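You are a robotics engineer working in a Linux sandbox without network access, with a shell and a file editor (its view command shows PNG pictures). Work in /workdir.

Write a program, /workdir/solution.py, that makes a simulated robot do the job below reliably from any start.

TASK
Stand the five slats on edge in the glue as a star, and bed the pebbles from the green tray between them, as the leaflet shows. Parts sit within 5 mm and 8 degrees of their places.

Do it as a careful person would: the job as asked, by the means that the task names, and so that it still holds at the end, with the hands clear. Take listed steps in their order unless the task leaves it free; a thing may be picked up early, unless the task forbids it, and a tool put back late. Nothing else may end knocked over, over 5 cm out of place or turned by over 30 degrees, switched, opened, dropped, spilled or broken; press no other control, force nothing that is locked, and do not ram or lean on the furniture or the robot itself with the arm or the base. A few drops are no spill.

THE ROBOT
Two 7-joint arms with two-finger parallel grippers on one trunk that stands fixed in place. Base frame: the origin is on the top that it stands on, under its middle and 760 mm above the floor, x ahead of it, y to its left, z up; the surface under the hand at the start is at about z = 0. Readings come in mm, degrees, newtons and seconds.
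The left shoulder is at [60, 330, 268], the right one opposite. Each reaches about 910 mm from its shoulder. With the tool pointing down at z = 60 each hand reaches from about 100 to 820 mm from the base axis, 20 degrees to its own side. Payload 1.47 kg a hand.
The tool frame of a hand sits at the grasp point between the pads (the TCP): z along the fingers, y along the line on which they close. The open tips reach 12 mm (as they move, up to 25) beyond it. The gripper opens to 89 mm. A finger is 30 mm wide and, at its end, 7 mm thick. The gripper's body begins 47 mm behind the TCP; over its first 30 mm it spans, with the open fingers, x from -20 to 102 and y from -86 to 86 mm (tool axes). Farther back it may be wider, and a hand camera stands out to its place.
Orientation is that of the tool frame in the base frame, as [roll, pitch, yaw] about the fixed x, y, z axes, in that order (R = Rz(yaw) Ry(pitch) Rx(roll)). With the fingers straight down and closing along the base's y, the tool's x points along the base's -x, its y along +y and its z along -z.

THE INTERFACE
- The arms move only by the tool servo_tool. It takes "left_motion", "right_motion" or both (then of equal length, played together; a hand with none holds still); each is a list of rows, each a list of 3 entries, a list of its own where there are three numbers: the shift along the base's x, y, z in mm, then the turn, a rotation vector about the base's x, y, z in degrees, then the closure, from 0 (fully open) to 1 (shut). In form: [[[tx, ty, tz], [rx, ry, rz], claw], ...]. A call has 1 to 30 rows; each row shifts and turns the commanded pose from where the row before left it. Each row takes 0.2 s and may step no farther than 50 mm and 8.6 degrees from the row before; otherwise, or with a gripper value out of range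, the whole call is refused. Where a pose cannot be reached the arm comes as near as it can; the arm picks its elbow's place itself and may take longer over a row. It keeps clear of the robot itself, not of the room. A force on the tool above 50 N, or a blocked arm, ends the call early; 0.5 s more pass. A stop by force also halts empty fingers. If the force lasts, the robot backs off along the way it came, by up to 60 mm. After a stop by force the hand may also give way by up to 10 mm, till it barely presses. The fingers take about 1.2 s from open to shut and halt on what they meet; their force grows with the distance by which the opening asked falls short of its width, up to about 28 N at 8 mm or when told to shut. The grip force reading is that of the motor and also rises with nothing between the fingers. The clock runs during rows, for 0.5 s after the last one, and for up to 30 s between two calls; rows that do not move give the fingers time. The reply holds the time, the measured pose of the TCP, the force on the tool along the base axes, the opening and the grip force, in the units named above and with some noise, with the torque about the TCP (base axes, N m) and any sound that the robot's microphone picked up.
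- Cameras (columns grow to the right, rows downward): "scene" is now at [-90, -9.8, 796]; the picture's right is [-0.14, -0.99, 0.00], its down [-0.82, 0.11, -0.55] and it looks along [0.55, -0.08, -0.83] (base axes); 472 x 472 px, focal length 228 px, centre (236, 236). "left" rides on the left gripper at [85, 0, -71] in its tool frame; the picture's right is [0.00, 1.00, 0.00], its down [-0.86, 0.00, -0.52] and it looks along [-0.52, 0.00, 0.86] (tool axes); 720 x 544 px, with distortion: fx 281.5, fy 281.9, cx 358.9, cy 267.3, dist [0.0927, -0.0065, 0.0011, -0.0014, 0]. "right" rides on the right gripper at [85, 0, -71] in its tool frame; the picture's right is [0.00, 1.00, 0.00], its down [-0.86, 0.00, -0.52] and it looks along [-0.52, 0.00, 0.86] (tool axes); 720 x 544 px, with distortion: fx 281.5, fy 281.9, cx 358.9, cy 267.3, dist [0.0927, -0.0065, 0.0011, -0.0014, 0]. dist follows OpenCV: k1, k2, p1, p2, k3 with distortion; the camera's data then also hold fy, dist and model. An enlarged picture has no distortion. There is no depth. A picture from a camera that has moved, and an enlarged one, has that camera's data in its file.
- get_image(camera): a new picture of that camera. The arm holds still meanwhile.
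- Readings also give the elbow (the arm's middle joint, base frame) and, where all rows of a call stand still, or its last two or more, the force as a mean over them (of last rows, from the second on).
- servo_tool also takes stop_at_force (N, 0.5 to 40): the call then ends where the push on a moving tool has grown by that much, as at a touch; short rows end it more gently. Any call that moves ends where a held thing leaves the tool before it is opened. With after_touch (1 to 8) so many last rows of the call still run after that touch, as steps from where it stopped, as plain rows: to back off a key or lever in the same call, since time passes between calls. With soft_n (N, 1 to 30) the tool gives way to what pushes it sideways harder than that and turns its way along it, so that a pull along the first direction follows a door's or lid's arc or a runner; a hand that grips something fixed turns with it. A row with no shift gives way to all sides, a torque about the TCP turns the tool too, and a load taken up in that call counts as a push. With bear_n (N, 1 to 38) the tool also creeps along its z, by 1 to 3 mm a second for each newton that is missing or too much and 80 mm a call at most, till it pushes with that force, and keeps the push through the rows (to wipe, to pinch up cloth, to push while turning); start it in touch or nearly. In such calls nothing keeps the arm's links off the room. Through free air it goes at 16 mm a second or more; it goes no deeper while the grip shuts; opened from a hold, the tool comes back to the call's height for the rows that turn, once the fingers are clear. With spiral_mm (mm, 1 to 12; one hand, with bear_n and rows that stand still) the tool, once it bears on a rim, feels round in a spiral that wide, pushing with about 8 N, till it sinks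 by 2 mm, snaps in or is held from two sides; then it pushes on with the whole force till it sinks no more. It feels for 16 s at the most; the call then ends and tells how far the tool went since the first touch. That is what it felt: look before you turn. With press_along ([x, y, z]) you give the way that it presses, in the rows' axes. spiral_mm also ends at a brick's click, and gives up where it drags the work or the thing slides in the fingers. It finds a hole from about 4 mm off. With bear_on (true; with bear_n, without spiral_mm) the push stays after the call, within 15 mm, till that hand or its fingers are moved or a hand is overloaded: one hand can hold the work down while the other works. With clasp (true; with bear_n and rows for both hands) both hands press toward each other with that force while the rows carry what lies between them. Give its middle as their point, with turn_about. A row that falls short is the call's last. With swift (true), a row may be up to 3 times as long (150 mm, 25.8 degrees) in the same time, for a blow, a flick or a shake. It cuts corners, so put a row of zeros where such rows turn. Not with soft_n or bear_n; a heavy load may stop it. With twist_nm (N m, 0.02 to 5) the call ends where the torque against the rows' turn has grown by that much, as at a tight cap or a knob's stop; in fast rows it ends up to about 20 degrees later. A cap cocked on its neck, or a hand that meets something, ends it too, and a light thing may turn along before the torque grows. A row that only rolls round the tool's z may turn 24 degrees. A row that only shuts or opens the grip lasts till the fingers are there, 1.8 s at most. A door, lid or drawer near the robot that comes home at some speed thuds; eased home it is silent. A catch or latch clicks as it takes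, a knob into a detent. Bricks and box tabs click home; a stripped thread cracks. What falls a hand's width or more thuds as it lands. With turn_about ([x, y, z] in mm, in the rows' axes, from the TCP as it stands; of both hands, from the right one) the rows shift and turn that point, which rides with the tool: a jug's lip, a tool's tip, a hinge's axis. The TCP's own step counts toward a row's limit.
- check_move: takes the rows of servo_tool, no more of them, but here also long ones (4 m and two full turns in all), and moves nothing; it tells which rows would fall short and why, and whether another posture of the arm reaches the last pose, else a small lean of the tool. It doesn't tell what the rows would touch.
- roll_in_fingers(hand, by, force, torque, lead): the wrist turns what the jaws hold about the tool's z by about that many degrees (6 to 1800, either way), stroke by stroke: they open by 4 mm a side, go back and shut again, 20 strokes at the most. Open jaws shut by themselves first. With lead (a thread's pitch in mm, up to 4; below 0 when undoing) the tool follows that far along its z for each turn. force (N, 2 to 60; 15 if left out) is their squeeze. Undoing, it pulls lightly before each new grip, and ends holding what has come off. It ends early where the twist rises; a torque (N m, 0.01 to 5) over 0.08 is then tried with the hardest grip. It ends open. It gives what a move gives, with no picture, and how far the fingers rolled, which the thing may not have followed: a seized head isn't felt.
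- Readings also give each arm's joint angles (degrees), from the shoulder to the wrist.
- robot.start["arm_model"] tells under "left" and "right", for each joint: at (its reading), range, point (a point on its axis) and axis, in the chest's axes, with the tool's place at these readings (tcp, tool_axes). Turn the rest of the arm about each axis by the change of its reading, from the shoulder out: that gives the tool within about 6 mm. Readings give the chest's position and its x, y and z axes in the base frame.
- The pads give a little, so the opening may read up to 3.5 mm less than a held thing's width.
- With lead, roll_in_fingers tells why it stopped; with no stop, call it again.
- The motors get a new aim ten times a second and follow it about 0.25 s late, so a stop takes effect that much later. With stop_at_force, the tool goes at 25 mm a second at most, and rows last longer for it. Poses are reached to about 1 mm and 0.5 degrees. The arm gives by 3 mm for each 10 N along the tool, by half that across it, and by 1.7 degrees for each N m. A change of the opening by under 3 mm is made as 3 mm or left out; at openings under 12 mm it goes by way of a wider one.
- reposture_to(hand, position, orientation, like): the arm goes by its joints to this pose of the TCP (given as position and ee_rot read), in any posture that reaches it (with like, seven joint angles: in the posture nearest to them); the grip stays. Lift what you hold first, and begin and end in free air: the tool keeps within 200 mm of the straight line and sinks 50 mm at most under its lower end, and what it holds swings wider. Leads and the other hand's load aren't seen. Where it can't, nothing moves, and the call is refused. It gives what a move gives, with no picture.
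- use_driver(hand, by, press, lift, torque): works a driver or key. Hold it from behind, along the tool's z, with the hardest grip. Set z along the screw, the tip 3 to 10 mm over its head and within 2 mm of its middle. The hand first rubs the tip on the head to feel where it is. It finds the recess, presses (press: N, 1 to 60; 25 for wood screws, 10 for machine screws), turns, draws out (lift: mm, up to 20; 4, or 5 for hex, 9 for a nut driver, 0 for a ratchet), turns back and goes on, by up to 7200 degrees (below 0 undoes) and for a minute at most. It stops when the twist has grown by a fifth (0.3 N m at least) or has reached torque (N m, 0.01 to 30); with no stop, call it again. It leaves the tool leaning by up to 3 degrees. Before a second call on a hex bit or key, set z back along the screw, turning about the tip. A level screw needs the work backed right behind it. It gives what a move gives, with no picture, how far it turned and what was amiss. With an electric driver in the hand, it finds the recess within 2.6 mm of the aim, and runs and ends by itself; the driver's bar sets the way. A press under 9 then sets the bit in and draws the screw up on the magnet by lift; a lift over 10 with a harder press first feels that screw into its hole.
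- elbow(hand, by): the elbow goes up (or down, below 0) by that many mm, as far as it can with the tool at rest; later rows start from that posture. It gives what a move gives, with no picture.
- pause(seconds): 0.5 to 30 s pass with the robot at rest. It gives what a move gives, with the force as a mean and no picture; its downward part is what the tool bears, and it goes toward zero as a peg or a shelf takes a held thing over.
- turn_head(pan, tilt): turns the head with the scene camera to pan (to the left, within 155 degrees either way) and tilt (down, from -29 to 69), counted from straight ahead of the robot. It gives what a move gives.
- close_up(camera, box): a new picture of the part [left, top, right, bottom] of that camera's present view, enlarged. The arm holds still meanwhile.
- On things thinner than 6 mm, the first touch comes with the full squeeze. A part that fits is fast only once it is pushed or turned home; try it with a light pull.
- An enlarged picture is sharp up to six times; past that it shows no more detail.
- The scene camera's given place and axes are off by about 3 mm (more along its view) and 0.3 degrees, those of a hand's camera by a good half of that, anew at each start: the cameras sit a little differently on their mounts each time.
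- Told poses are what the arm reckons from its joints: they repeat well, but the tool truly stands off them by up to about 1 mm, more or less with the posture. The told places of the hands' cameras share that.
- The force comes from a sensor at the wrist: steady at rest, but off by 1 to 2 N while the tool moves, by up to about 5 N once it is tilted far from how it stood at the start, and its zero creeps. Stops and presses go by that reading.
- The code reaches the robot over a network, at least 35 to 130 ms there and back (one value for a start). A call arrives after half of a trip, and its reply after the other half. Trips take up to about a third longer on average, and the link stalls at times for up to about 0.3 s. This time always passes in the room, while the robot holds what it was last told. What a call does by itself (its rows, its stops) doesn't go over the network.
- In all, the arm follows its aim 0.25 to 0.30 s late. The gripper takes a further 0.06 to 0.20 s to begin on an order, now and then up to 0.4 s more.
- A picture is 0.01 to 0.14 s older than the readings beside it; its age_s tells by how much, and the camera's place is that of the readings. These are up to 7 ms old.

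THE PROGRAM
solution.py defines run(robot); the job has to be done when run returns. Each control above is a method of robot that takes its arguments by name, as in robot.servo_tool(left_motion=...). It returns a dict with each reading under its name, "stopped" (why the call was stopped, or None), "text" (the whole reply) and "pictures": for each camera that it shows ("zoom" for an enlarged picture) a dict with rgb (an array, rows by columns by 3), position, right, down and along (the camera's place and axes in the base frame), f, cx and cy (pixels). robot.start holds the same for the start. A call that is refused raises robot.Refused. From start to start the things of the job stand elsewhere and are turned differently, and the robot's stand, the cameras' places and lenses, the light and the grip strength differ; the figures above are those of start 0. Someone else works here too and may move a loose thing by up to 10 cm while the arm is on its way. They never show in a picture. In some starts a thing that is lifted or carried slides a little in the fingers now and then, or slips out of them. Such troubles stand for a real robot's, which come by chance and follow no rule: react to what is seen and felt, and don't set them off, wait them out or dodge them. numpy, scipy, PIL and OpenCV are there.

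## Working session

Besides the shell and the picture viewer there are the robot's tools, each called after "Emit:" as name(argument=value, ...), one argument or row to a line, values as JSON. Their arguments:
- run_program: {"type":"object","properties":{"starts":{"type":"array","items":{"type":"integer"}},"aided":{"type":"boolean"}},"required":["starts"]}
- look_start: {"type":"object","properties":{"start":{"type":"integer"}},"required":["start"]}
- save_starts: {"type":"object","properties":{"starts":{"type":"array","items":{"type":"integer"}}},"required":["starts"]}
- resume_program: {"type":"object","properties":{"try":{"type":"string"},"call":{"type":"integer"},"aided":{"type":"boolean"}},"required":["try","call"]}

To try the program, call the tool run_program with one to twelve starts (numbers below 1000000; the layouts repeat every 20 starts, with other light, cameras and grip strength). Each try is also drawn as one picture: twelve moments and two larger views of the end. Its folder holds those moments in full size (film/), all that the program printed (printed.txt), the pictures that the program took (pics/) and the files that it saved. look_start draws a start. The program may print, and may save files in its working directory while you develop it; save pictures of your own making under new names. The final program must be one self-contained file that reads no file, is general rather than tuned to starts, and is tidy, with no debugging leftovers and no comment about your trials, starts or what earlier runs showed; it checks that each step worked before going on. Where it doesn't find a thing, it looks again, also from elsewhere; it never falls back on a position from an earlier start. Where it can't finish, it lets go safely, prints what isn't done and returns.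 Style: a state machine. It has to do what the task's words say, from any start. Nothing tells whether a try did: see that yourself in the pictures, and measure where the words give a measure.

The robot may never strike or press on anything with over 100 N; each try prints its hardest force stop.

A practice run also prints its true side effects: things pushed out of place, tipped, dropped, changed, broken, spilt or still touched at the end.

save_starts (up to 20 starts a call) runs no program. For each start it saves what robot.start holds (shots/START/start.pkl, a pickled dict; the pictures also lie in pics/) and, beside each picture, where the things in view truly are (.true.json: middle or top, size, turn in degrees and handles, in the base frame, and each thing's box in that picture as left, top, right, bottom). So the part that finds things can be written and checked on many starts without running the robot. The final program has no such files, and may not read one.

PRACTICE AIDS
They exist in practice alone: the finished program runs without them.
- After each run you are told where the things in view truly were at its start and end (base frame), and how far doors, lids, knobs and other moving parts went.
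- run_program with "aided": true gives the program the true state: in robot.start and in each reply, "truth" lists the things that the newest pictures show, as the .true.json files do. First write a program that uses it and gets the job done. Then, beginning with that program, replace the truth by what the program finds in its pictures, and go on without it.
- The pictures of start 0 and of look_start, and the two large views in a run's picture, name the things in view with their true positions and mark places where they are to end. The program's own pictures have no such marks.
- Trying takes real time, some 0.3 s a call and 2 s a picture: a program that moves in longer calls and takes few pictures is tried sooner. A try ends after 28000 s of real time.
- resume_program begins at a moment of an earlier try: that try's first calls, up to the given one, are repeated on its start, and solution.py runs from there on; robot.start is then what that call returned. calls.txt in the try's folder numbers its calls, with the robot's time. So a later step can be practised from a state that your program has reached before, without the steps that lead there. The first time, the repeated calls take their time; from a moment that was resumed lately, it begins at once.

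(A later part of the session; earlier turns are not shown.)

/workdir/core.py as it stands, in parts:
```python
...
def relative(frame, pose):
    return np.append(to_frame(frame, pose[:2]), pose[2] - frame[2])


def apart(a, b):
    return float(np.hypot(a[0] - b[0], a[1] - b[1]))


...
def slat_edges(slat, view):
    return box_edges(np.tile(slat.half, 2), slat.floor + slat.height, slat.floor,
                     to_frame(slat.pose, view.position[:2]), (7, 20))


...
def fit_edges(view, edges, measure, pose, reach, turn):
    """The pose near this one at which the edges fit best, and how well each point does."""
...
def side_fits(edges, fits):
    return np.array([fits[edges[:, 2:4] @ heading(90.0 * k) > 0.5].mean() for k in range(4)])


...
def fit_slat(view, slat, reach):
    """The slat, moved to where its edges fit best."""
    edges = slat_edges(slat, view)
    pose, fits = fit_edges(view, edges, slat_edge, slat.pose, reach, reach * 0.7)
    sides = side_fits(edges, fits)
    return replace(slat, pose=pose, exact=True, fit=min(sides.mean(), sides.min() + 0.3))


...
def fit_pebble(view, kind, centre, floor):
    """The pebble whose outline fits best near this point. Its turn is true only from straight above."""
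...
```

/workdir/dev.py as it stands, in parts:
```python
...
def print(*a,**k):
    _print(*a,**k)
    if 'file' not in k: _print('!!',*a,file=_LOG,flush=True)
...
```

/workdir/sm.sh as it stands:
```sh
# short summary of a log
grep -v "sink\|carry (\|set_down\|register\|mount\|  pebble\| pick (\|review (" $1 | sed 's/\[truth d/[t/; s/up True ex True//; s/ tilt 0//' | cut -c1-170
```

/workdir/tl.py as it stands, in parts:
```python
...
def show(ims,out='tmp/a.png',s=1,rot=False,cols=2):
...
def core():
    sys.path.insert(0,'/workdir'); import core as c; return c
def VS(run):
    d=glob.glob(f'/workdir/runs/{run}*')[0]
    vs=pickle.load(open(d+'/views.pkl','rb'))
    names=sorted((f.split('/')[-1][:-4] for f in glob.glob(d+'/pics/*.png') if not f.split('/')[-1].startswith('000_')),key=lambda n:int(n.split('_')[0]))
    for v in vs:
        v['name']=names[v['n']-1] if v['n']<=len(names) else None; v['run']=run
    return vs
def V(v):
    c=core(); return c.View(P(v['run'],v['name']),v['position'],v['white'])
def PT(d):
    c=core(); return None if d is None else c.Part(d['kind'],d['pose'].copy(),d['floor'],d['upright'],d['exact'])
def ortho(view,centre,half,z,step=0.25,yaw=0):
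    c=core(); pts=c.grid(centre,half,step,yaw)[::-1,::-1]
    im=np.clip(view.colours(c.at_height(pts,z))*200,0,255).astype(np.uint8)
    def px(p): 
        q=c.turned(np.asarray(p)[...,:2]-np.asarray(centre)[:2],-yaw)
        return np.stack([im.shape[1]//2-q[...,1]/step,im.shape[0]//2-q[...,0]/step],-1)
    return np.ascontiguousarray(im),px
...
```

```bash
cd /workdir; cat > t10.py <<'E'
import sys,glob
from tl import *
c=core()
for run in sys.argv[1:]:
    out=[]
    for v in VS(run):
        if v['state']!='review' or v['position'][2]<280 or v['position'][2]>340: continue
        x=v['ctx']; view=V(v)
        sl=[PT(p) for p in x['on_board'] if p['kind']=='slat']
        if len(sl)<4: continue
        f=[]
        for s in sl:
            r=c.fit_slat(view,s,4.0); f.append((tuple(np.round(c.relative(x['board'],s.pose)[:2]/50+0.01).astype(int)),round(float(r.fit),2)))
        out.append((v['call'],v['side'][0],sorted(f)))
    print(run,len(out))
    for k in [(-1,-1),(-1,1),(0,0),(1,-1),(1,1)]:
        a=[dict(o[2]).get(k) for o in out]; a=[x for x in a if x is not None]
        if a: print('   ',k,'min %.2f med %.2f n %d'%(min(a),np.median(a),len(a)),end='')
    print()
E
python t10.py 017_start10 017_start0 017_start1_ 017_start2 017_start4 017_start9 2>&1 | tail -20
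```

```text
017_start10 28
    (-1, -1) min 0.48 med 0.56 n 18    (-1, 1) min 0.69 med 0.72 n 28    (0, 0) min 0.71 med 0.76 n 28    (1, -1) min 0.58 med 0.60 n 28    (1, 1) min 0.71 med 0.77 n 28
017_start0 26
    (-1, -1) min 0.72 med 0.74 n 25    (-1, 1) min 0.62 med 0.73 n 26    (0, 0) min 0.71 med 0.76 n 26    (1, -1) min 0.61 med 0.62 n 26    (1, 1) min 0.64 med 0.72 n 26
Traceback (most recent call last):
  File "/workdir/t10.py", line 6, in <module>
    for v in VS(run):
             ~~^^^^^
  File "/workdir/tl.py", line 24, in VS
    d=glob.glob(f'/workdir/runs/{run}*')[0]
      ~~~~~~~~~~~~~~~~~~~~~~~~~~~~~~~~~~^^^
IndexError: list index out of range
```

```bash
cd /workdir; sh sm.sh runs/017_start10/log.txt | head -90
```

```text
22 t38 p9 prepare (3.7)
28 t48 p12 find (3.6) slat [375.5, 143.2, 9.1] 8.0 True of 4 [t [-0.5, -0.2] z 19.0 dyaw -0]
28 t48 p12 plan (0.1) slat grasp [0.0, 0.0, 0.0] w 8.0 10.0 6.0 cost 0.0 to [0.0, 0.0, 90.0] shift [0.0, 0.0] room 50.0
       slat [0.0, 0.0, 90.0] err [0.7, -1.0, -0.3] 1.2  [t [-1.1, -0.6] z 19.0 dyaw -0]
51 t92 p17 find (4.2) slat [369.4, 182.5, 9.3] 8.0 True of 3 [t [-0.4, 0.5] z 19.0 dyaw -0]
51 t92 p17 plan (0.1) slat grasp [0.0, 0.0, 0.0] w 8.0 10.0 6.0 cost 1.3 to [50.1, 37.6, 38.0] shift [1.8, 1.1] room 27.2
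       slat [50.1, 37.6, 38.0] err [1.8, 1.4, -0.2] 2.3  [t [-0.0, -0.1] z 19.0 dyaw -0]
75 t138 p22 find (4.2) slat [362.5, 221.9, 9.3] 8.0 True of 2 [t [-0.5, 0.1] z 19.0 dyaw -0]
75 t138 p22 plan (0.1) slat grasp [0.0, 0.0, 180.0] w 8.0 10.0 6.0 cost 1.3 to [-50.1, 37.6, -38.0] shift [-1.8, 1.1] room 29.0
       slat [-50.1, 37.6, -38.0] err [-1.9, 2.4, 0.1] 3.0  [t [-0.3, -0.4] z 19.0 dyaw 0]
98 t174 p27 find (3.5) slat [356.2, 261.6, 9.2] 8.0 True of 1 [t [-0.2, -0.6] z 19.0 dyaw -0]
98 t174 p27 plan (0.1) slat grasp [0.0, 0.0, 180.0] w 8.0 10.0 6.0 cost 1.3 to [50.1, -37.6, -38.0] shift [1.8, -1.1] room 27.5
       slat [50.1, -37.6, -38.0] err [1.3, -0.9, -0.2] 1.6  [t [-0.0, -0.4] z 19.0 dyaw 0]
121 t212 p32 find (2.7) slat [381.8, 103.5, 9.2] 8.0 True of 0 [t [0.2, 0.5] z 19.0 dyaw -0]
121 t212 p32 plan (0.2) slat grasp [0.0, 0.0, 0.0] w 8.0 10.0 6.0 cost 1.3 to [-50.1, -37.6, 38.0] shift [-1.8, -1.1] room 28.5
       slat [-50.1, -37.6, 38.0] err [-1.3, -0.4, 0.1] 1.3  [t [-0.6, -0.7] z 19.0 dyaw 0]
153 t270 p39 find (3.2) red [504.8, -253.0, -5.1] 4.0 True of 13 [t [-0.8, -1.0] z 13.0 dyaw 0]
153 t270 p39 plan (0.6) red grasp [10.0, -0.5, 0.0] w 24.1 4.5 4.0 cost 1.5 to [42.6, 0.0, 0.0] shift [1.0, 0.5] room 0.9
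       red [42.6, 0.0, 0.0] err [0.7, 2.0, -0.3] 2.1  [t [-1.1, -1.4] z 17.0 dyaw 0]
177 t317 p45 find (2.7) red [450.8, -402.4, 4.3] 4.0 True of 12 [t [-0.8, -0.6] z 13.0 dyaw -0]
177 t317 p45 plan (0.5) red grasp [-0.4, 0.1, 260.0] w 28.9 4.5 4.0 cost 0.1 to ASIDE shift [451.7, -362.0, 4.3] room 14.6
199 t357 p49 find (2.4) red [452.1, -362.3, 3.8] 4.0 True of 12 [t [-1.1, -0.7] z 13.0 dyaw 0]
199 t357 p49 plan (0.6) red grasp [-10.0, 0.4, 175.0] w 24.0 4.5 4.0 cost 0.8 to [-42.6, 0.0, 0.0] shift [-1.0, -0.5] room 1.3
       red [-42.6, 0.0, 0.0] err [-0.9, 0.2, 0.7] 0.9  [t [-0.9, -1.4] z 17.0 dyaw 0]
224 t399 p55 find (2.4) tan [398.0, -200.3, 5.0] 4.0 True of 11 [t [-2.0, -0.7] z 12.0 dyaw -1]
224 t399 p55 plan (0.5) tan grasp [0.2, 7.0, 85.0] w 28.9 4.5 4.0 cost 1.5 to [75.2, 19.8, -110.0] shift [1.1, -0.0] room 1.6
       tan [75.2, 19.8, -110.0] err [1.7, 0.2, 2.2] 1.7  [t [-0.6, -0.4] z 17.0 dyaw 1]
266 t485 p67 find (11.4)
!! FIND: no slat part is to be found
266 t485 p67 recover (0.0) [212.5, 254.0, 221.5, 179.8, 20.0, -0.1] op 88.5 j [41.0, -94.0, 4.0, 174.0, -9.0, 85.0, 41.0] el [-165.0, 522.0, 299.0] 
       tan [75.2, 19.8, -110.0] err [1.6, 0.5, 2.2] 1.7  [t [-0.1, 0.1] z 17.0 dyaw 1]
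283 t520 p75 find (10.6)
!! FIND: no slat part is to be found
283 t520 p75 recover (0.0) [213.2, 254.0, 221.9, 180.2, 19.9, 0.4] op 88.5 j [36.0, -95.0, 6.0, 174.0, -6.0, 84.0, 37.0] el [-182.0, 502.0, 297.0] 
       tan [75.2, 19.8, -110.0] err [1.7, 0.4, 2.2] 1.7  [t [-0.1, 0.2] z 17.0 dyaw 1]
295 t546 p79 find (3.1) tan [397.1, -302.5, -9.8] 4.0 True of 10 [t [-2.1, 0.5] z 12.0 dyaw -0]
295 t546 p79 plan (0.9) tan grasp [1.3, -9.9, 280.0] w 28.5 4.5 4.0 cost 0.8 to [-75.2, 19.8, -70.0] shift [0.0, 0.0] room 1.6
!! PICK: the tan part does not show where it was
297 t551 p80 recover (0.0) [397.9, -313.2, 76.3, 270.3, 0.0, 0.0] op 36.1 j [55.0, -14.0, -55.0, 154.0, -20.0, 35.0, -73.0] el [71.0, -389.0, 560.0] 
304 t566 p83 find (2.1) tan [396.6, -302.5, -9.7] 4.0 True of 10 [t [-1.6, 0.5] z 12.0 dyaw -0]
304 t566 p83 plan (0.6) tan grasp [1.3, -9.9, 280.0] w 28.5 4.5 4.0 cost 0.8 to [-75.2, 19.8, -70.0] shift [0.0, 0.0] room 1.5
       tan [-75.2, 19.8, -70.0] err [-0.0, 0.2, -1.3] 0.2  [t [-1.6, -0.4] z 17.0 dyaw -1]
329 t610 p89 find (1.9) tan [510.3, -349.7, -9.5] 4.0 True of 9 [t [-1.3, -0.3] z 12.0 dyaw -1]
329 t610 p89 plan (0.3) tan grasp [0.0, 0.2, 350.0] w 23.5 4.5 4.0 cost 1.2 to [75.2, -19.8, -70.0] shift [0.6, 0.9] room 0.8
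       tan [75.2, -19.8, -70.0] err [2.2, 1.8, -0.7] 2.9  [t [-1.0, -0.6] z 17.0 dyaw -0]
354 t658 p95 find (2.3) tan [510.4, -402.9, -10.2] 4.0 True of 8 [t [-1.4, 0.9] z 12.0 dyaw -1]
354 t658 p95 plan (1.0) tan grasp [-0.4, -0.1, 280.0] w 28.5 4.5 1.8 cost 3.7 to ASIDE shift [463.7, -362.0, -10.2] room 25.9
375 t699 p99 find (2.0) tan [465.1, -362.5, -11.1] 4.0 True of 8 [t [-2.1, 0.5] z 12.0 dyaw -1]
375 t699 p99 plan (0.7) tan grasp [0.0, 0.2, 350.0] w 23.5 4.5 4.0 cost 0.4 to [-75.2, -19.8, -110.0] shift [0.0, 0.0] room 5.4
!! SET_DOWN: the tan part came to rest 8 mm above the glue
388 t725 p101 recover (0.1) [285.1, -67.8, 76.0, 241.8, 0.3, -0.1] op 22.7 j [48.0, -7.0, 2.0, 154.0, 1.0, 33.0, -13.0] el [69.0, -318.0, 565.0] 
403 t757 p104 find (2.0) tan [464.2, -361.1, -12.0] 4.0 True of 8 [t [-1.2, 0.1] z 12.0 dyaw -1]
403 t757 p104 plan (0.7) tan grasp [6.9, -1.0, 350.0] w 23.5 4.5 4.0 cost 0.6 to [-75.2, -19.8, -110.0] shift [-0.0, -0.0] room 12.4
!! SET_DOWN: the tan part came to rest 16 mm above the glue
416 t782 p106 recover (0.1) [282.9, -73.6, 76.2, 242.4, 0.0, 0.2] op 22.7 j [50.0, -8.0, -2.0, 155.0, -1.0, 34.0, -13.0] el [67.0, -323.0, 566.0] 
430 t815 p109 find (3.1) tan [463.9, -361.5, -12.4] 4.0 True of 8 [t [-1.9, 0.5] z 12.0 dyaw -1]
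430 t815 p109 plan (1.1) tan grasp [3.9, 0.9, 200.0] w 25.1 4.5 4.0 cost 0.9 to [-75.2, -19.8, -110.0] shift [0.0, 0.0] room 2.0
!! SET_DOWN: the tan part came to rest 17 mm above the glue
443 t838 p111 recover (0.1) [286.4, -70.6, 75.9, 92.0, -0.3, 0.3] op 24.4 j [44.0, -8.0, 5.0, 154.0, 2.0, 34.0, 135.0] el [67.0, -317.0, 565.0] 
456 t865 p114 find (2.2) tan [464.4, -363.2, -11.1] 4.0 True of 8 [t [-1.4, 0.2] z 12.0 dyaw -1]
456 t865 p114 plan (0.6) tan grasp [5.7, -8.2, 305.0] w 26.9 4.5 4.0 cost 2.2 to [-75.2, -19.8, -110.0] shift [-0.5, 1.0] room 1.1
       tan [-75.2, -19.8, -110.0] err [1.2, 1.5, -0.5] 1.9  [t [-0.9, -0.2] z 17.0 dyaw 0]
481 t911 p120 find (1.8) black [394.5, -253.2, -20.1] 4.0 True of 7 [t [-1.5, 0.2] z 12.0 dyaw 0]
481 t911 p120 plan (2.3) black grasp [16.0, -0.9, 355.0] w 20.9 4.5 4.0 cost 3.8 to [-20.3, -42.6, -104.5] shift [-1.9, -1.0] room 0.8
       black [-20.3, -42.6, -104.5] err [-0.6, 0.5, 0.5] 0.8  [t [-1.1, -0.8] z 16.0 dyaw -0]
506 t960 p126 find (1.9) black [508.6, -202.3, -22.8] 4.0 True of 6 [t [-1.6, 0.3] z 12.0 dyaw -0]
506 t960 p126 plan (2.8) black grasp [3.9, 0.8, 10.0] w 21.0 4.5 4.0 cost 6.4 to ASIDE shift [463.7, -362.0, -67.8] room 34.6
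529 t1008 p130 find (1.5) black [450.1, -302.9, 12.8] 4.0 True of 6 [t [-1.1, -0.1] z 12.0 dyaw -1]
529 t1008 p130 plan (3.7) black grasp [16.7, 3.1, 190.0] w 20.9 4.5 4.0 cost 4.7 to [20.3, -42.6, -75.5] shift [0.9, -0.6] room -0.1
       black [20.3, -42.6, -75.5] err [2.2, -0.0, -0.5] 2.2  [t [-0.7, -0.8] z 16.0 dyaw -0]
554 t1054 p136 find (1.6) black [463.9, -361.8, -68.1] 4.0 True of 5 [t [-0.9, 0.8] z 12.0 dyaw -1]
554 t1054 p136 plan (2.2) black grasp [-16.8, -2.8, 190.0] w 19.8 4.5 4.0 cost 5.1 to [-20.3, 42.6, -75.5] shift [0.6, 0.9] room 0.6
       black [-20.3, 42.6, -75.5] err [1.3, 2.7, -0.0] 2.9  [t [-0.4, -0.6] z 16.0 dyaw 0]
579 t1101 p142 find (1.5) black [397.6, -403.3, -14.1] 4.0 True of 4 [t [-1.6, 0.3] z 12.0 dyaw -1]
579 t1101 p142 plan (0.5) black grasp [-0.4, 0.0, 270.0] w 26.2 4.5 4.0 cost 0.0 to ASIDE shift [447.7, -314.0, -14.1] room 22.7
!! PICK: the black part does not show where it was
582 t1106 p143 recover (0.0) [397.7, -402.9, 75.8, 255.9, -0.3, 0.1] op 34.4 j [32.0, -10.0, -46.0, 153.0, -13.0, 34.0, -78.0] el [67.0, -370.0, 563.0] 
589 t1120 p146 find (1.3) black [397.8, -403.5, -14.1] 4.0 True of 4 [t [-1.8, 0.5] z 12.0 dyaw -1]
589 t1120 p146 plan (0.5) black grasp [-0.4, 0.0, 270.0] w 26.2 4.5 4.0 cost 0.0 to ASIDE shift [447.7, -314.0, -14.1] room 22.5
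611 t1162 p150 find (1.5) black [448.5, -314.5, -14.0] 4.0 True of 4 [t [-1.5, 0.5] z 12.0 dyaw -1]
611 t1162 p150 plan (1.4) black grasp [-14.9, 1.8, 175.0] w 20.9 4.5 4.0 cost 7.6 to [20.3, 42.6, -104.5] shift [2.0, 1.0] room -0.4
       black [20.3, 42.6, -104.5] err [2.7, 1.5, 0.5] 3.1  [t [-0.1, -1.0] z 16.0 dyaw -0]
636 t1208 p156 find (1.3) grey [452.6, -201.8, 18.0] 4.0 True of 3 [t [-0.6, -0.2] z 12.0 dyaw 1]
636 t1208 p156 plan (0.7) grey grasp [-7.7, -9.2, 230.0] w 21.8 4.5 4.0 cost 1.3 to [45.5, 60.8, -144.5] shift [-0.0, 0.0] room 1.5
       grey [45.5, 60.8, -144.5] err [1.3, 0.8, 0.3] 1.5  [t [-1.0, -2.3] z 16.0 dyaw 1]
661 t1255 p162 find (1.2) grey [449.2, -252.8, 15.2] 4.0 True of 2 [t [-1.2, -0.2] z 12.0 dyaw 1]
661 t1255 p162 plan (0.8) grey grasp [-6.8, 9.9, 125.0] w 22.9 4.5 4.0 cost 1.4 to [-45.5, 60.8, -35.5] shift [-0.5, 1.0] room 1.4
       grey [-45.5, 60.8, -35.5] err [0.1, 1.9, 0.1] 1.9  [t [-1.0, -1.3] z 16.0 dyaw 1]
686 t1302 p168 find (0.9) grey [508.1, -302.6, 15.2] 4.0 True of 1 [t [-123.1, 217.6] z 16.0 dyaw -89]
686 t1302 p168 plan (1.1) grey grasp [5.0, 13.1, 70.0] w 22.2 4.5 4.0 cost 1.7 to [-45.5, -60.8, -144.5] shift [-1.0, -0.5] room 1.7
```

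```bash
cd /workdir; python - <<'E'
from tl import *
c=core()
vs=[v for v in VS('017_start10') if v['state']=='review' and 280<v['position'][2]<340]
ims=[]
for v in (vs[6],vs[9],vs[10],vs[-1]):
    x=v['ctx']; view=V(v)
    im,px=ortho(view,x['board'],(95,95),20,0.3)
    sl=[PT(p) for p in vs[6]['ctx']['on_board'] if p['kind']=='slat']
    for s in sl:
        r=c.fit_slat(view,s,4.0); e=c.slat_edges(r,view); _,f=c.fit_edges(view,e,c.slat_edge,s.pose,4.0,2.8)
        print(v['call'],v['side'],np.round(c.relative(x['board'],r.pose),1),round(r.fit,2),np.round(c.side_fits(e,f),2))
    ims.append(im)
show(ims)
E
```

```text
171 right [ 0.5 -0.8 89.7] 0.77 [0.92 0.61 0.91 0.63]
171 right [52.  39.3 37.8] 0.77 [0.98 0.7  0.52 0.86]
171 right [-52.   40.1 -38. ] 0.73 [0.43 0.58 0.97 0.93]
171 right [ 51.5 -38.4 -38.1] 0.6 [0.95 0.3  0.42 0.82]
171 right [-51.6 -37.8  38. ] 0.49 [0.19 0.7  0.98 0.86]
243 right [ 0.7 -1.3 89.5] 0.76 [0.92 0.61 0.91 0.62]
243 right [52.1 38.8 37.7] 0.76 [0.98 0.7  0.52 0.86]
243 right [-51.8  39.8 -38. ] 0.72 [0.45 0.56 0.97 0.9 ]
243 right [ 51.5 -38.8 -38.3] 0.6 [0.95 0.3  0.4  0.83]
243 right [-51.4 -38.   37.9] 0.5 [0.2  0.6  0.98 0.86]
269 left [ 1.  -1.  89.8] 0.78 [0.93 0.6  0.92 0.66]
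269 left [52.1 39.1 37.8] 0.77 [0.97 0.72 0.53 0.84]
269 left [-51.7  39.8 -37.8] 0.74 [0.49 0.59 0.97 0.91]
269 left [ 51.7 -38.2 -38.1] 0.63 [0.95 0.34 0.42 0.84]
269 left [-51.2 -38.1  38.2] 0.54 [0.24 0.64 0.98 0.87]
734 right [-0.1 -0.9 89.6] 0.7 [0.89 0.47 0.91 0.58]
734 right [52.2 39.6 37.7] 0.72 [0.98 0.52 0.53 0.86]
734 right [-52.2  40.1 -38. ] 0.68 [0.45 0.46 0.97 0.89]
734 right [ 51.5 -38.4 -38.2] 0.56 [0.95 0.3  0.4  0.73]
734 right [-52.5 -38.8  38.1] 0.47 [0.17 0.61 0.98 0.81]
```

View /workdir/tmp/a.png

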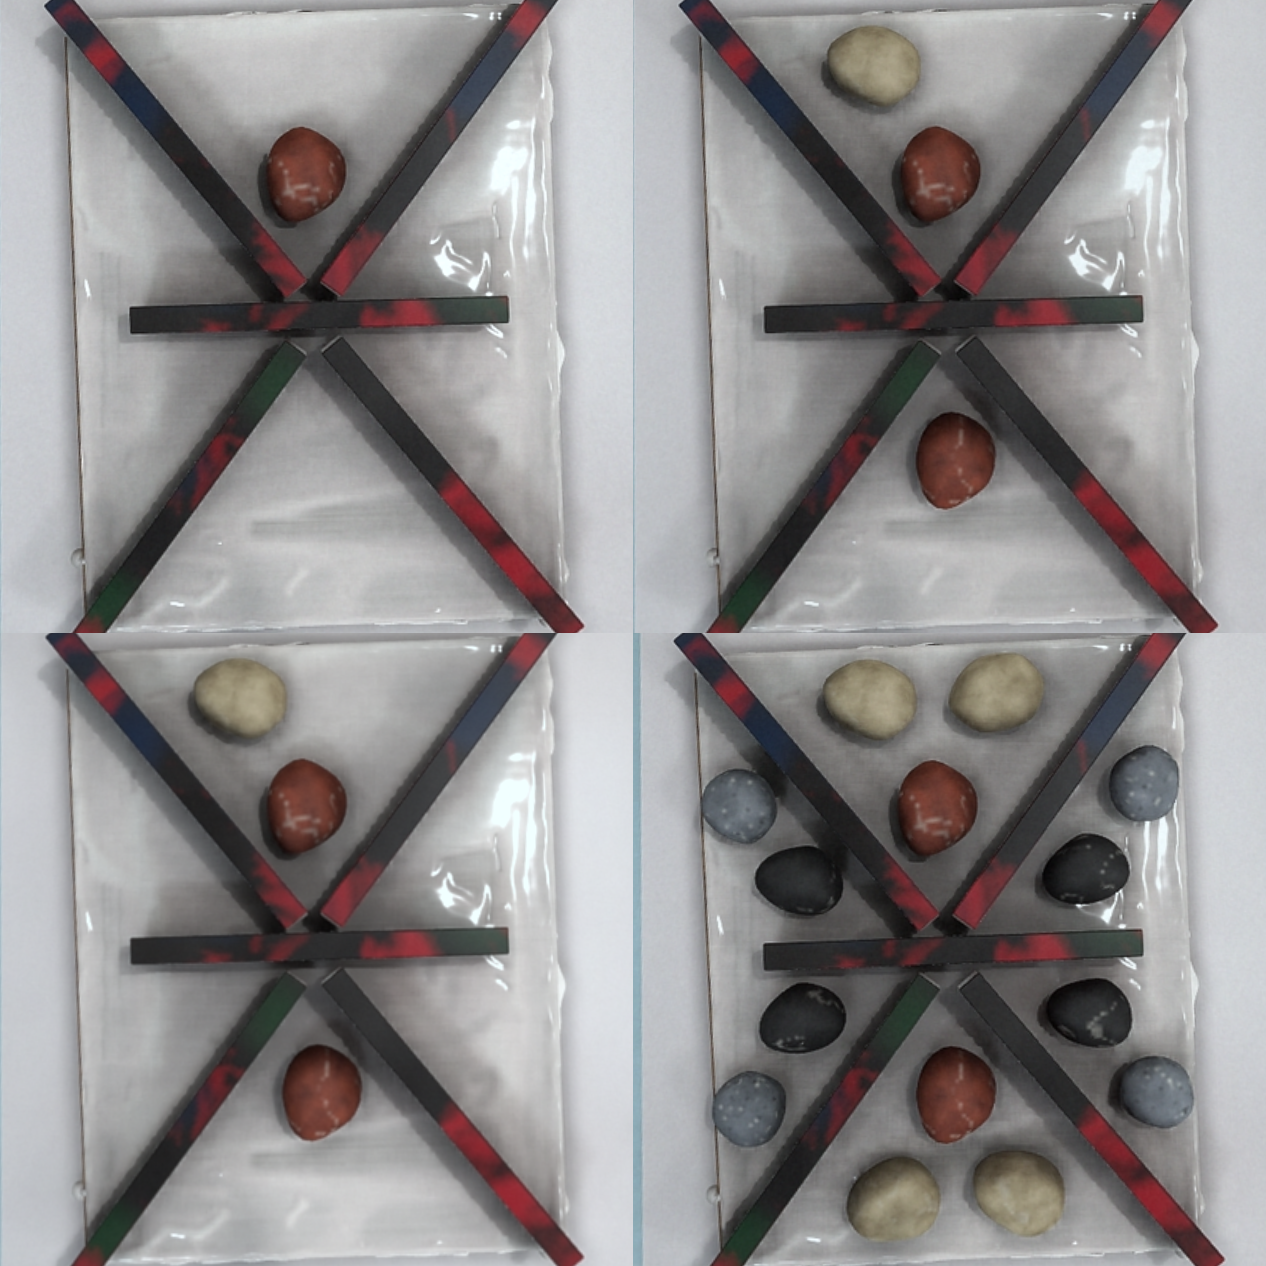

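```bash
cd /workdir; python - <<'E'
from tl import *
c=core()
for run in ['017_start0','017_start1','017_start2','017_start3','017_start4','017_start6','017_start9','017_start10']:
    import glob
    d='/workdir/runs/'+run
    vs=pickle.load(open(d+'/views.pkl','rb'))
    names=set()
    pan=[]
    for v in vs:
        for t in v['truth'] or []:
            names.add(t['name'])
            if 'panel' in t['name']: pan.append((v['call'],t))
    print(run,len(pan), pan[0][1] if pan else None, pan[-1] if pan else None)
print(names)
E
for r in 0 1; do grep "review (" runs/017_start$r/log.txt | awk '{print $1,$7,$8,$9}' | tr '\n' ' '; echo; done; ls runs/017_start0
```

```text
017_start0 41 {'name': 'glued panel', 'centre': [357.0, -43.0, 4.0], 'size': [155.0, 191.0, 8.0], 'yaw': -88.0, 'tilt': 0, 'foot_top_z': [0.0, 8.0]} (607, {'name': 'glued panel', 'centre': [358.0, -43.0, 4.0], 'size': [155.0, 191.0, 8.0], 'yaw': -88.0, 'tilt': 0, 'foot_top_z': [0.0, 8.0]})
017_start1 37 {'name': 'glued panel', 'centre': [357.0, -44.0, 4.0], 'size': [155.0, 191.0, 8.0], 'yaw': -89.0, 'tilt': 0, 'foot_top_z': [0.0, 8.0]} (545, {'name': 'glued panel', 'centre': [357.0, -43.0, 4.0], 'size': [155.0, 191.0, 8.0], 'yaw': -89.0, 'tilt': 0, 'foot_top_z': [0.0, 8.0]})
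017_start2 36 {'name': 'glued panel', 'centre': [357.0, -42.0, 4.0], 'size': [155.0, 191.0, 8.0], 'yaw': -88.0, 'tilt': 0, 'foot_top_z': [0.0, 8.0]} (478, {'name': 'glued panel', 'centre': [358.0, -42.0, 4.0], 'size': [155.0, 191.0, 8.0], 'yaw': -88.0, 'tilt': 0, 'foot_top_z': [0.0, 8.0]})
017_start3 0 None None
017_start4 13 {'name': 'glued panel', 'centre': [357.0, -43.0, 4.0], 'size': [155.0, 191.0, 8.0], 'yaw': -88.0, 'tilt': 0, 'foot_top_z': [0.0, 8.0]} (454, {'name': 'glued panel', 'centre': [357.0, -42.0, 4.0], 'size': [155.0, 191.0, 8.0], 'yaw': -88.0, 'tilt': 0, 'foot_top_z': [0.0, 8.0]})
017_start6 0 None None
017_start9 12 {'name': 'glued panel', 'centre': [357.0, -93.0, 4.0], 'size': [155.0, 191.0, 8.0], 'yaw': -89.0, 'tilt': 0, 'foot_top_z': [0.0, 8.0]} (356, {'name': 'glued panel', 'centre': [358.0, -92.0, 4.0], 'size': [155.0, 191.0, 8.0], 'yaw': -88.0, 'tilt': 0, 'foot_top_z': [0.0, 8.0]})
017_start10 35 {'name': 'glued panel', 'centre': [357.0, -43.0, 4.0], 'size': [155.0, 191.0, 8.0], 'yaw': -88.0, 'tilt': 0, 'foot_top_z': [0.0, 8.0]} (606, {'name': 'glued panel', 'centre': [360.0, -40.0, 4.0], 'size': [155.0, 191.0, 8.0], 'yaw': -88.0, 'tilt': 0, 'foot_top_z': [0.0, 8.0]})
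{'oval pebble', 'leaflet', 'glue brush', 'bare panel', 'large angular pebble', 'glue dish', 'large speckled angular pebble', 'glued panel', 'blower dial', 'warm-air blower', 'paper sheet', 'pebble tray', 'drying board', 'lid', 'painted slat', 'chipped pebble', 'angular pebble', 'large long pebble'}
23 [359.25, -44.53, 1.73] 45 [359.21, -44.39, 1.78] 67 [359.15, -44.7, 1.72] 85 [359.21, -45.04, 1.73] 103 [358.93, -45.0, 1.71] 121 [359.27, -45.03, 1.73] 143 [359.32, -45.43, 1.76] 165 [359.01, -45.21, 1.8] 188 [359.18, -45.11, 1.81] 220 [358.27, -46.31, 1.76] 242 [359.62, -44.97, 1.89] 246 [359.38, -45.22, 1.87] 264 [359.32, -45.11, 1.81] 282 [359.23, -45.15, 1.88] 309 [358.13, -46.57, 1.8] 333 [357.9, -46.46, 1.74] 360 [358.21, -46.63, 1.86] 368 [358.52, -46.48, 1.83] 392 [358.13, -46.81, 1.78] 417 [358.34, -46.34, 1.78] 439 [358.5, -46.57, 1.79] 463 [358.6, -46.11, 1.62] 488 [358.74, -45.76, 1.79] 509 [358.77, -45.99, 1.75] 536 [358.81, -45.57, 1.8] 561 [358.93, -45.89, 1.82] 583 [359.08, -45.7, 1.82] 607 [358.95, -45.85, 1.75] 632 [358.73, -46.38, 1.78] 657 [359.09, -46.76, 1.75] 683 [359.36, -46.3, 1.7] 708 [359.1, -45.99, 1.78] 738 [359.09, -45.92, 1.8] 
25 [357.88, -44.59, 1.51] 47 [357.77, -44.6, 1.49] 71 [357.72, -44.71, 1.46] 90 [357.57, -44.77, 1.44] 113 [357.63, -45.17, 1.5] 131 [357.8, -45.14, 1.45] 154 [358.14, -44.87, 1.45] 177 [357.84, -45.03, 1.45] 196 [357.96, -45.43, 1.32] 229 [358.12, -46.79, 1.18] 252 [357.64, -46.72, 1.2] 278 [358.19, -46.59, 1.17] 305 [358.05, -46.68, 1.28] 329 [358.47, -46.6, 1.22] 354 [358.04, -46.61, 1.05] 376 [358.25, -46.81, 1.07] 400 [358.31, -46.67, 1.07] 425 [358.47, -46.32, 1.16] 447 [358.35, -46.1, 1.19] 473 [358.43, -46.08, 1.18] 498 [358.66, -46.07, 1.18] 520 [358.49, -46.19, 1.18] 545 [358.61, -46.36, 1.18] 570 [358.39, -46.79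, 1.19] 595 [358.46, -46.79, 1.15] 621 [358.83, -46.15, 1.23] 646 [358.83, -45.93, 1.31] 676 [358.96, -45.67, 1.31] 
calls.txt
film
film.png
log.txt
pics
printed.txt
solution.py
views.pkl
```

```bash
cd /workdir; sh sm.sh runs/017_start0/log.txt | grep -v "find (" | head -48; echo; sh sm.sh runs/017_start1/log.txt | grep -v "find (" | head -34
```

```text
21 t36 p9 prepare (3.3)
27 t46 p12 plan (0.1) slat grasp [0.0, 0.0, 0.0] w 8.0 10.0 6.0 cost 0.0 to [0.0, 0.0, 90.0] shift [0.0, 0.0] room 50.0
       slat [0.0, 0.0, 90.0] err [1.4, 0.9, -0.0] 1.7  [t [-1.5, -0.6] z 19.0 dyaw 0]
49 t83 p17 plan (0.1) slat grasp [0.0, 0.0, 0.0] w 8.0 15.0 3.0 cost 4.3 to [50.1, 37.6, 38.0] shift [1.8, 1.1] room 26.7
       STRAY slat [54.9, 41.2, 38.2] True True 0.82 [t [-0.8, -1.1] z 19.0 dyaw 0]
       slat [50.1, 37.6, 38.0] err [4.8, 3.6, 0.2] 6.0  [t [-0.8, -1.1] z 19.0 dyaw 0]
67 t114 p20 plan (0.1) slat grasp [0.0, 0.0, 0.0] w 8.0 10.0 6.0 cost 1.3 to [50.1, 37.6, 38.0] shift [1.8, 1.1] room 26.8
       STRAY slat [53.9, 40.1, 37.9] True True 0.81 [t [-0.9, -0.7] z 19.0 dyaw -1]
       slat [50.1, 37.6, 38.0] err [3.8, 2.5, -0.1] 4.6  [t [-0.9, -0.7] z 19.0 dyaw -1]
85 t145 p23 plan (0.1) slat grasp [0.0, 0.0, 0.0] w 8.0 10.0 6.0 cost 1.3 to [50.1, 37.6, 38.0] shift [1.8, 1.1] room 26.7
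       STRAY slat [54.5, 40.2, 38.3] True True 0.81 [t [-1.2, -0.8] z 19.0 dyaw -0]
       slat [50.1, 37.6, 38.0] err [4.4, 2.6, 0.3] 5.1  [t [-1.2, -0.8] z 19.0 dyaw -0]
103 t177 p26 plan (0.1) slat grasp [0.0, 0.0, 0.0] w 8.0 10.0 6.0 cost 1.3 to [50.1, 37.6, 38.0] shift [1.8, 1.1] room 26.7
       slat [50.1, 37.6, 38.0] err [3.8, 2.4, -0.1] 4.5  [t [-0.9, -1.6] z 19.0 dyaw -1]
125 t217 p31 plan (0.1) slat grasp [0.0, 0.0, 0.0] w 8.0 10.0 6.0 cost 1.3 to [-50.1, 37.6, -38.0] shift [-1.8, 1.1] room 29.5
       slat [50.1, 37.6, 38.0] err [3.8, 2.4, -0.1] 4.5  [t [-1.0, -1.3] z 19.0 dyaw -1]
       slat [-50.1, 37.6, -38.0] err [-0.8, 1.9, 0.4] 2.1  [t [-1.2, -0.5] z 19.0 dyaw -0]
147 t252 p36 plan (0.1) slat grasp [0.0, 0.0, 0.0] w 8.0 10.0 6.0 cost 1.3 to [50.1, -37.6, -38.0] shift [1.8, -1.1] room 26.7
       slat [50.1, 37.6, 38.0] err [3.8, 2.4, -0.2] 4.5  [t [-0.6, -1.4] z 19.0 dyaw -1]
       slat [50.1, -37.6, -38.0] err [1.6, 0.1, -0.3] 1.6  [t [-0.9, -0.9] z 19.0 dyaw -1]
170 t289 p41 plan (0.1) slat grasp [0.0, 0.0, 0.0] w 8.0 10.0 6.0 cost 1.3 to [-50.1, -37.6, 38.0] shift [-1.8, -1.1] room 29.5
       slat [50.1, 37.6, 38.0] err [3.8, 2.4, -0.2] 4.5  [t [-0.8, -0.6] z 19.0 dyaw 0]
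       slat [-50.1, -37.6, 38.0] err [0.0, 0.1, 0.1] 0.1  [t [-1.3, -0.8] z 19.0 dyaw 0]
199 t340 p48 plan (1.1) red grasp [-10.0, 0.4, 355.0] w 24.0 4.5 4.0 cost 1.1 to [-42.6, 0.0, 0.0] shift [-1.0, -0.5] room 1.8
       STRAY slat [54.1, 40.1, 37.9] True True 0.77 [t [-0.2, 0.6] z 19.0 dyaw 0]
       slat [50.1, 37.6, 38.0] err [4.0, 2.5, -0.1] 4.7  [t [-0.2, 0.6] z 19.0 dyaw 0]
       red [-42.6, 0.0, 0.0] err [-1.0, -0.8, 0.0] 1.3  [t [0.3, 0.4] z 17.0 dyaw 0]
224 t392 p53 plan (0.2) slat grasp [0.0, 0.0, 0.0] w 8.0 10.0 6.0 cost 1.3 to [50.1, 37.6, 38.0] shift [1.8, 1.1] room 26.4
       STRAY slat [54.8, 40.1, 38.2] True True 0.79 [t [-1.1, -0.9] z 19.0 dyaw -0]
       slat [50.1, 37.6, 38.0] err [4.7, 2.5, 0.2] 5.3  [t [-1.1, -0.9] z 19.0 dyaw -0]
242 t423 p56 plan (0.2) slat grasp [0.0, 0.0, 0.0] w 8.0 10.0 6.0 cost 1.3 to [50.1, 37.6, 38.0] shift [1.8, 1.1] room 26.7
!! PICK: the slat part does not show where it was
244 t430 p57 recover (0.0) [412.3, -3.3, 76.4, 40.2, 0.1, -0.3] op 20.0 j [20.0, 17.0, 24.0, 124.0, -10.0, 40.0, -89.0] el [176.0, 265.0, 534.0] 
       STRAY slat [54.7, 40.2, 38.2] True True 0.79 [t [-0.7, -0.7] z 19.0 dyaw -0]
       slat [50.1, 37.6, 38.0] err [4.6, 2.6, 0.2] 5.3  [t [-0.7, -0.7] z 19.0 dyaw -0]
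246 t436 p58 plan (0.2) slat grasp [0.0, 0.0, 0.0] w 8.0 10.0 6.0 cost 1.3 to [50.1, 37.6, 38.0] shift [1.8, 1.1] room 26.8
       STRAY slat [54.9, 40.9, 38.5] True True 0.80 [t [-1.0, -1.5] z 19.0 dyaw -0]
       slat [50.1, 37.6, 38.0] err [4.8, 3.3, 0.5] 5.8  [t [-1.0, -1.5] z 19.0 dyaw -0]
264 t468 p61 plan (0.2) slat grasp [0.0, 0.0, 0.0] w 8.0 10.0 6.0 cost 1.3 to [50.1, 37.6, 38.0] shift [1.8, 1.1] room 26.7
       slat [50.1, 37.6, 38.0] err [2.9, 1.1, 0.1] 3.1  [t [-0.9, -0.3] z 19.0 dyaw -0]
292 t520 p67 plan (0.4) red grasp [-0.4, 0.1, 260.0] w 28.9 4.5 4.0 cost 0.1 to ASIDE shift [462.2, -362.1, 4.3] room 5.6
       slat [50.1, 37.6, 38.0] err [3.5, 1.5, 0.2] 3.8  [t [-0.5, 0.8] z 19.0 dyaw 0]
313 t558 p71 plan (0.6) red grasp [12.0, -0.5, 180.0] w 24.1 4.5 4.0 cost 1.6 to [42.6, 0.0, 0.0] shift [1.0, 0.5] room 1.1
       slat [50.1, 37.6, 38.0] err [3.6, 1.5, 0.2] 3.9  [t [-0.4, 0.8] z 19.0 dyaw 0]
       red [42.6, 0.0, 0.0] err [1.4, 1.3, 0.1] 1.9  [t [0.2, -0.2] z 17.0 dyaw 0]
338 t599 p77 plan (0.5) tan grasp [0.2, 7.0, 85.0] w 28.9 4.5 4.0 cost 0.9 to [75.2, 19.8, -110.0] shift [1.1, -0.0] room 1.0
       slat [50.1, 37.6, 38.0] err [3.4, 1.4, 0.1] 3.7  [t [-0.4, 0.9] z 19.0 dyaw 0]
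       tan [75.2, 19.8, -110.0] err [0.3, -0.3, 0.3] 0.4  [t [-0.1, 0.7] z 17.0 dyaw -0]

23 t42 p9 prepare (3.5)
29 t53 p12 plan (0.1) slat grasp [0.0, 0.0, 0.0] w 8.0 10.0 6.0 cost 0.0 to [0.0, 0.0, 90.0] shift [0.0, 0.0] room 50.0
       slat [0.0, 0.0, 90.0] err [0.2, 0.8, 0.0] 0.9  [t [0.0, -1.3] z 19.0 dyaw 1]
52 t98 p17 plan (0.2) slat grasp [0.0, 0.0, 0.0] w 8.0 10.0 6.0 cost 1.3 to [50.1, 37.6, 38.0] shift [1.8, 1.1] room 27.9
       STRAY slat [53.1, 40.4, 38.4] True True 0.85 [t [0.2, -1.0] z 19.0 dyaw 0]
       slat [50.1, 37.6, 38.0] err [3.0, 2.8, 0.4] 4.1  [t [0.2, -1.0] z 19.0 dyaw 0]
71 t133 p20 plan (0.1) slat grasp [0.0, 0.0, 0.0] w 8.0 10.0 6.0 cost 1.3 to [50.1, 37.6, 38.0] shift [1.8, 1.1] room 27.9
       slat [50.1, 37.6, 38.0] err [2.8, 2.2, -0.0] 3.6  [t [-0.4, -0.4] z 19.0 dyaw -0]
95 t178 p25 plan (0.2) slat grasp [0.0, 0.0, 180.0] w 8.0 10.0 6.0 cost 1.3 to [-50.1, 37.6, -38.0] shift [-1.8, 1.1] room 28.4
       STRAY slat [-52.5, 40.3, -38.1] True True 0.79 [t [-0.1, -0.8] z 19.0 dyaw -0]
       slat [-50.1, 37.6, -38.0] err [-2.4, 2.7, -0.1] 3.6  [t [-0.1, -0.8] z 19.0 dyaw -0]
113 t207 p28 plan (0.1) slat grasp [0.0, 0.0, 180.0] w 8.0 10.0 6.0 cost 1.3 to [-50.1, 37.6, -38.0] shift [-1.8, 1.1] room 28.4
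       slat [-50.1, 37.6, -38.0] err [-1.7, 1.6, -0.1] 2.3  [t [-0.0, -0.7] z 19.0 dyaw -0]
136 t246 p33 plan (0.2) slat grasp [0.0, 0.0, 180.0] w 8.0 10.0 6.0 cost 1.3 to [50.1, -37.6, -38.0] shift [1.8, -1.1] room 27.9
       slat [50.1, -37.6, -38.0] err [0.7, 0.3, 0.3] 0.7  [t [0.2, -1.2] z 19.0 dyaw 0]
159 t284 p38 plan (0.1) slat grasp [0.0, 0.0, 180.0] w 8.0 10.0 6.0 cost 1.3 to [-50.1, -37.6, 38.0] shift [-1.8, -1.1] room 28.3
       STRAY slat [52.9, 39.8, 37.9] True True 0.82 [t [0.2, -0.1] z 19.0 dyaw -0]
       slat [50.1, 37.6, 38.0] err [2.8, 2.2, -0.1] 3.6  [t [0.2, -0.1] z 19.0 dyaw -0]
       slat [-50.1, -37.6, 38.0] err [-1.4, -1.2, -0.0] 1.8  [t [-0.3, -0.9] z 19.0 dyaw -0]
177 t315 p41 plan (0.2) slat grasp [0.0, 0.0, 0.0] w 8.0 10.0 6.0 cost 1.3 to [50.1, 37.6, 38.0] shift [1.8, 1.1] room 27.8
       slat [50.1, 37.6, 38.0] err [2.1, 2.0, -0.1] 2.9  [t [-0.3, -0.4] z 19.0 dyaw -0]
209 t375 p48 plan (0.5) red grasp [10.0, -0.5, 0.0] w 24.1 4.5 4.0 cost 1.7 to [42.6, 0.0, 0.0] shift [0.6, 0.9] room 0.7
       red [42.6, 0.0, 0.0] err [-0.2, 1.2, -0.9] 1.2  [t [-0.5, -0.3] z 17.0 dyaw 1]
234 t426 p54 plan (0.5) red grasp [-0.4, 0.1, 260.0] w 28.9 4.5 4.0 cost 0.1 to ASIDE shift [450.2, -362.6, 4.0] room 15.4
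258 t472 p58 plan (0.5) red grasp [-10.0, 0.4, 175.0] w 24.0 4.5 4.0 cost 1.1 to [-42.6, 0.0, 0.0] shift [-0.6, -0.9] room 1.0
       red [-42.6, 0.0, 0.0] err [-0.8, -1.0, 0.5] 1.3  [t [-0.8, -0.5] z 17.0 dyaw 0]
283 t515 p64 plan (0.5) tan grasp [-0.4, 4.0, 90.0] w 28.8 4.5 4.0 cost 0.7 to [75.2, 19.8, -110.0] shift [1.1, -0.0] room 1.2
       tan [75.2, 19.8, -110.0] err [0.9, -0.1, 0.1] 0.9  [t [0.3, 1.3] z 17.0 dyaw -0]
309 t568 p70 plan (0.6) tan grasp [1.3, -9.9, 280.0] w 28.5 4.5 4.0 cost 0.8 to [-75.2, 19.8, -70.0] shift [-0.0, 0.0] room 1.6
       tan [-75.2, 19.8, -70.0] err [0.5, 0.9, -0.7] 1.0  [t [-1.3, 0.5] z 17.0 dyaw -1]
334 t613 p76 plan (0.5) tan grasp [0.0, 0.2, 350.0] w 23.5 4.5 4.0 cost 1.9 to [75.2, -19.8, -70.0] shift [1.9, 1.1] room 1.1
       tan [75.2, -19.8, -70.0] err [2.2, 0.9, 0.3] 2.4  [t [0.2, 1.1] z 17.0 dyaw -0]
359 t662 p82 plan (0.9) tan grasp [-0.4, -0.1, 280.0] w 28.5 4.5 1.8 cost 5.4 to ASIDE shift [462.2, -362.6, -10.6] room 25.7
380 t704 p86 plan (0.8) tan grasp [4.9, -8.7, 300.0] w 27.3 4.5 4.0 cost 2.1 to [-75.2, -19.8, -110.0] shift [-1.0, -0.5] room 1.3
```

```bash
cd /workdir; cat > t11.py <<'E'
import sys
from tl import *
c=core()
R={}
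for run in sys.argv[1:]:
    for v in VS(run):
        if v['state']!='pick': continue
        x=v['ctx']; p=PT(x['part']); view=V(v)
        if p.kind=='slat':
            s=c.fit_slat(view,p,3.0); R.setdefault('slat',[]).append((s.fit,c.apart(s.pose,p.pose),0,0)); continue
        s=c.fit_pebble(view,p.kind,p.pose,p.floor)
        q=c.fit_pebble(view,p.kind,p.pose+(0,13,0),p.floor)
        R.setdefault(p.kind,[]).append((s.fit,c.apart(s.pose,p.pose),s.info[0],s.info[4],q.fit,c.apart(q.pose,p.pose+(0,13,0)),q.info[0],q.info[4]))
np.set_printoptions(precision=2,suppress=True,linewidth=200)
for k,a in R.items():
    a=np.array(a); print(k,len(a)); print(np.percentile(a,[0,10,50,90,100],axis=0))
E
python t11.py 017_start10 017_start0 017_start2 017_start4 017_start9
```

```text
slat 32
[[0.6  0.06 0.   0.  ]
 [0.66 0.25 0.   0.  ]
 [0.87 0.59 0.   0.  ]
 [0.93 2.68 0.   0.  ]
 [0.94 3.1  0.   0.  ]]
red 15
[[0.82 0.04 0.88 0.67 0.   1.74 0.2  0.  ]
 [0.95 0.15 0.89 0.85 0.   2.84 0.21 0.  ]
 [0.98 0.54 0.95 0.99 0.   4.21 0.25 0.  ]
 [0.99 0.99 0.99 1.   0.11 6.28 0.35 0.32]
 [1.   1.04 1.   1.   0.12 6.6  0.35 0.42]]
tan 35
[[0.15 0.05 0.62 0.65 0.   1.09 0.13 0.  ]
 [0.17 0.51 0.64 0.82 0.   2.78 0.14 0.  ]
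 [0.27 1.02 0.7  0.98 0.07 5.44 0.17 0.25]
 [0.74 1.56 0.84 1.   0.1  6.5  0.2  0.9 ]
 [0.91 1.83 0.89 1.   0.12 7.2  0.21 1.  ]]
black 33
[[0.16 0.05 0.73 0.65 0.   1.01 0.08 0.  ]
 [0.4  0.07 0.73 0.82 0.   5.27 0.13 0.  ]
 [0.7  0.4  0.8  0.95 0.09 5.67 0.22 0.11]
 [0.82 0.75 0.89 0.99 0.12 6.49 0.27 0.87]
 [0.85 0.88 0.91 1.   0.18 7.53 0.28 0.99]]
grey 20
[[0.27 0.03 0.61 0.84 0.   3.25 0.08 0.  ]
 [0.3  0.47 0.63 0.92 0.   3.82 0.11 0.  ]
 [0.4  1.05 0.69 0.98 0.   5.53 0.14 0.  ]
 [0.49 1.41 0.75 1.   0.06 6.35 0.24 0.43]
 [0.52 1.51 0.77 1.   0.09 7.01 0.27 0.99]]
```

```bash
cd /workdir; cat > t12.py <<'E'
import re,sys,numpy as np,glob
for run in sys.argv[1:]:
    L=open(f'runs/{run}/log.txt').read().split('\n')
    rows={'slat':[],'peb':[]}; cur=None
    for l in L:
        m=re.search(r'plan \(.*?\) (\w+) grasp (\[.*?\]).* to (\[.*?\]) shift (\[.*?\])',l)
        if m: cur=dict(kind=m.group(1),place=eval(m.group(3)),shift=np.array(eval(m.group(4))),reg=None); continue
        if 'ASIDE' in l or '!!' in l: cur=None
        m=re.search(r'register (\[.*?\])',l)
        if m and cur: cur['reg']=eval(m.group(1))
        m=re.match(r'\s+(\w+) (\[.*?\]) err (\[.*?\])',l)
        if m and cur and cur['reg'] and m.group(1)==cur['kind'] and eval(m.group(2))==cur['place']:
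            e=np.array(eval(m.group(3)))[:2]-cur['shift']; rows['slat' if cur['kind']=='slat' else 'peb'].append([*e,*cur['reg'][:2]]); cur=None
    for k,a in rows.items():
        if not a: continue
        a=np.array(a); print(run,k,len(a),'miss',a[:,:2].mean(0).round(1),'sd',a[:,:2].std(0).round(1),'reg',a[:,2:].mean(0).round(1),'sd',a[:,2:].std(0).round(1),'sum sd',(a[:,:2]+a[:,2:]).std(0).round(1))
E
python t12.py 017_start0 017_start1 017_start2 017_start3 017_start4 017_start6 017_start9 017_start10 015_start4 015_start5 015_start7
```

```text
017_start0 slat 11 miss [1.9 1.3] sd [1.  0.6] reg [-1.3 -0.9] sd [0.6 0.4] sum sd [1.  0.7]
017_start0 peb 14 miss [-0.1 -0.2] sd [0.4 0.7] reg [-0.1 -0. ] sd [0.5 0.4] sum sd [0.6 0.7]
017_start1 slat 8 miss [0.2 1. ] sd [0.7 0.6] reg [-0.3 -0.6] sd [0.2 0.3] sum sd [0.7 0.6]
017_start1 peb 14 miss [ 0.2 -0.2] sd [0.4 0.6] reg [-0.6  0. ] sd [0.4 0.5] sum sd [0.5 0.7]
017_start2 slat 5 miss [ 0.2 -0.4] sd [0.3 0.4] reg [-0.3  0.6] sd [0.7 0.5] sum sd [0.6 0.5]
017_start2 peb 14 miss [0.3 0.3] sd [0.6 0.5] reg [-0.3 -0.5] sd [0.4 0.3] sum sd [0.7 0.5]
017_start3 slat 3 miss [0.3 0. ] sd [0.7 0.6] reg [0.1 0.7] sd [0.2 0.2] sum sd [0.8 0.8]
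017_start4 slat 5 miss [-0.1  0.1] sd [0.6 0.7] reg [-0.2 -0. ] sd [0.2 0.3] sum sd [0.5 0.8]
017_start4 peb 15 miss [ 0.2 -0.5] sd [0.6 0.4] reg [-0.2  0.2] sd [0.4 0.3] sum sd [0.6 0.5]
017_start6 slat 4 miss [0.4 0.4] sd [0.6 0.3] reg [-0.4  0.1] sd [0.3 0.2] sum sd [0.6 0.2]
017_start9 slat 5 miss [ 0.3 -0.1] sd [0.5 0.4] reg [-0.7  0.7] sd [0.6 0.3] sum sd [0.6 0.5]
017_start9 peb 14 miss [-0.1  0.2] sd [0.7 0.6] reg [ 0.1 -0.5] sd [0.4 0.3] sum sd [0.7 0.7]
017_start10 slat 5 miss [0.1 0.3] sd [0.4 0.8] reg [-0.4  0. ] sd [0.6 0.2] sum sd [0.6 0.7]
017_start10 peb 14 miss [0.9 0.7] sd [0.6 0.5] reg [-0.4 -0.5] sd [0.2 0.3] sum sd [0.7 0.5]
```

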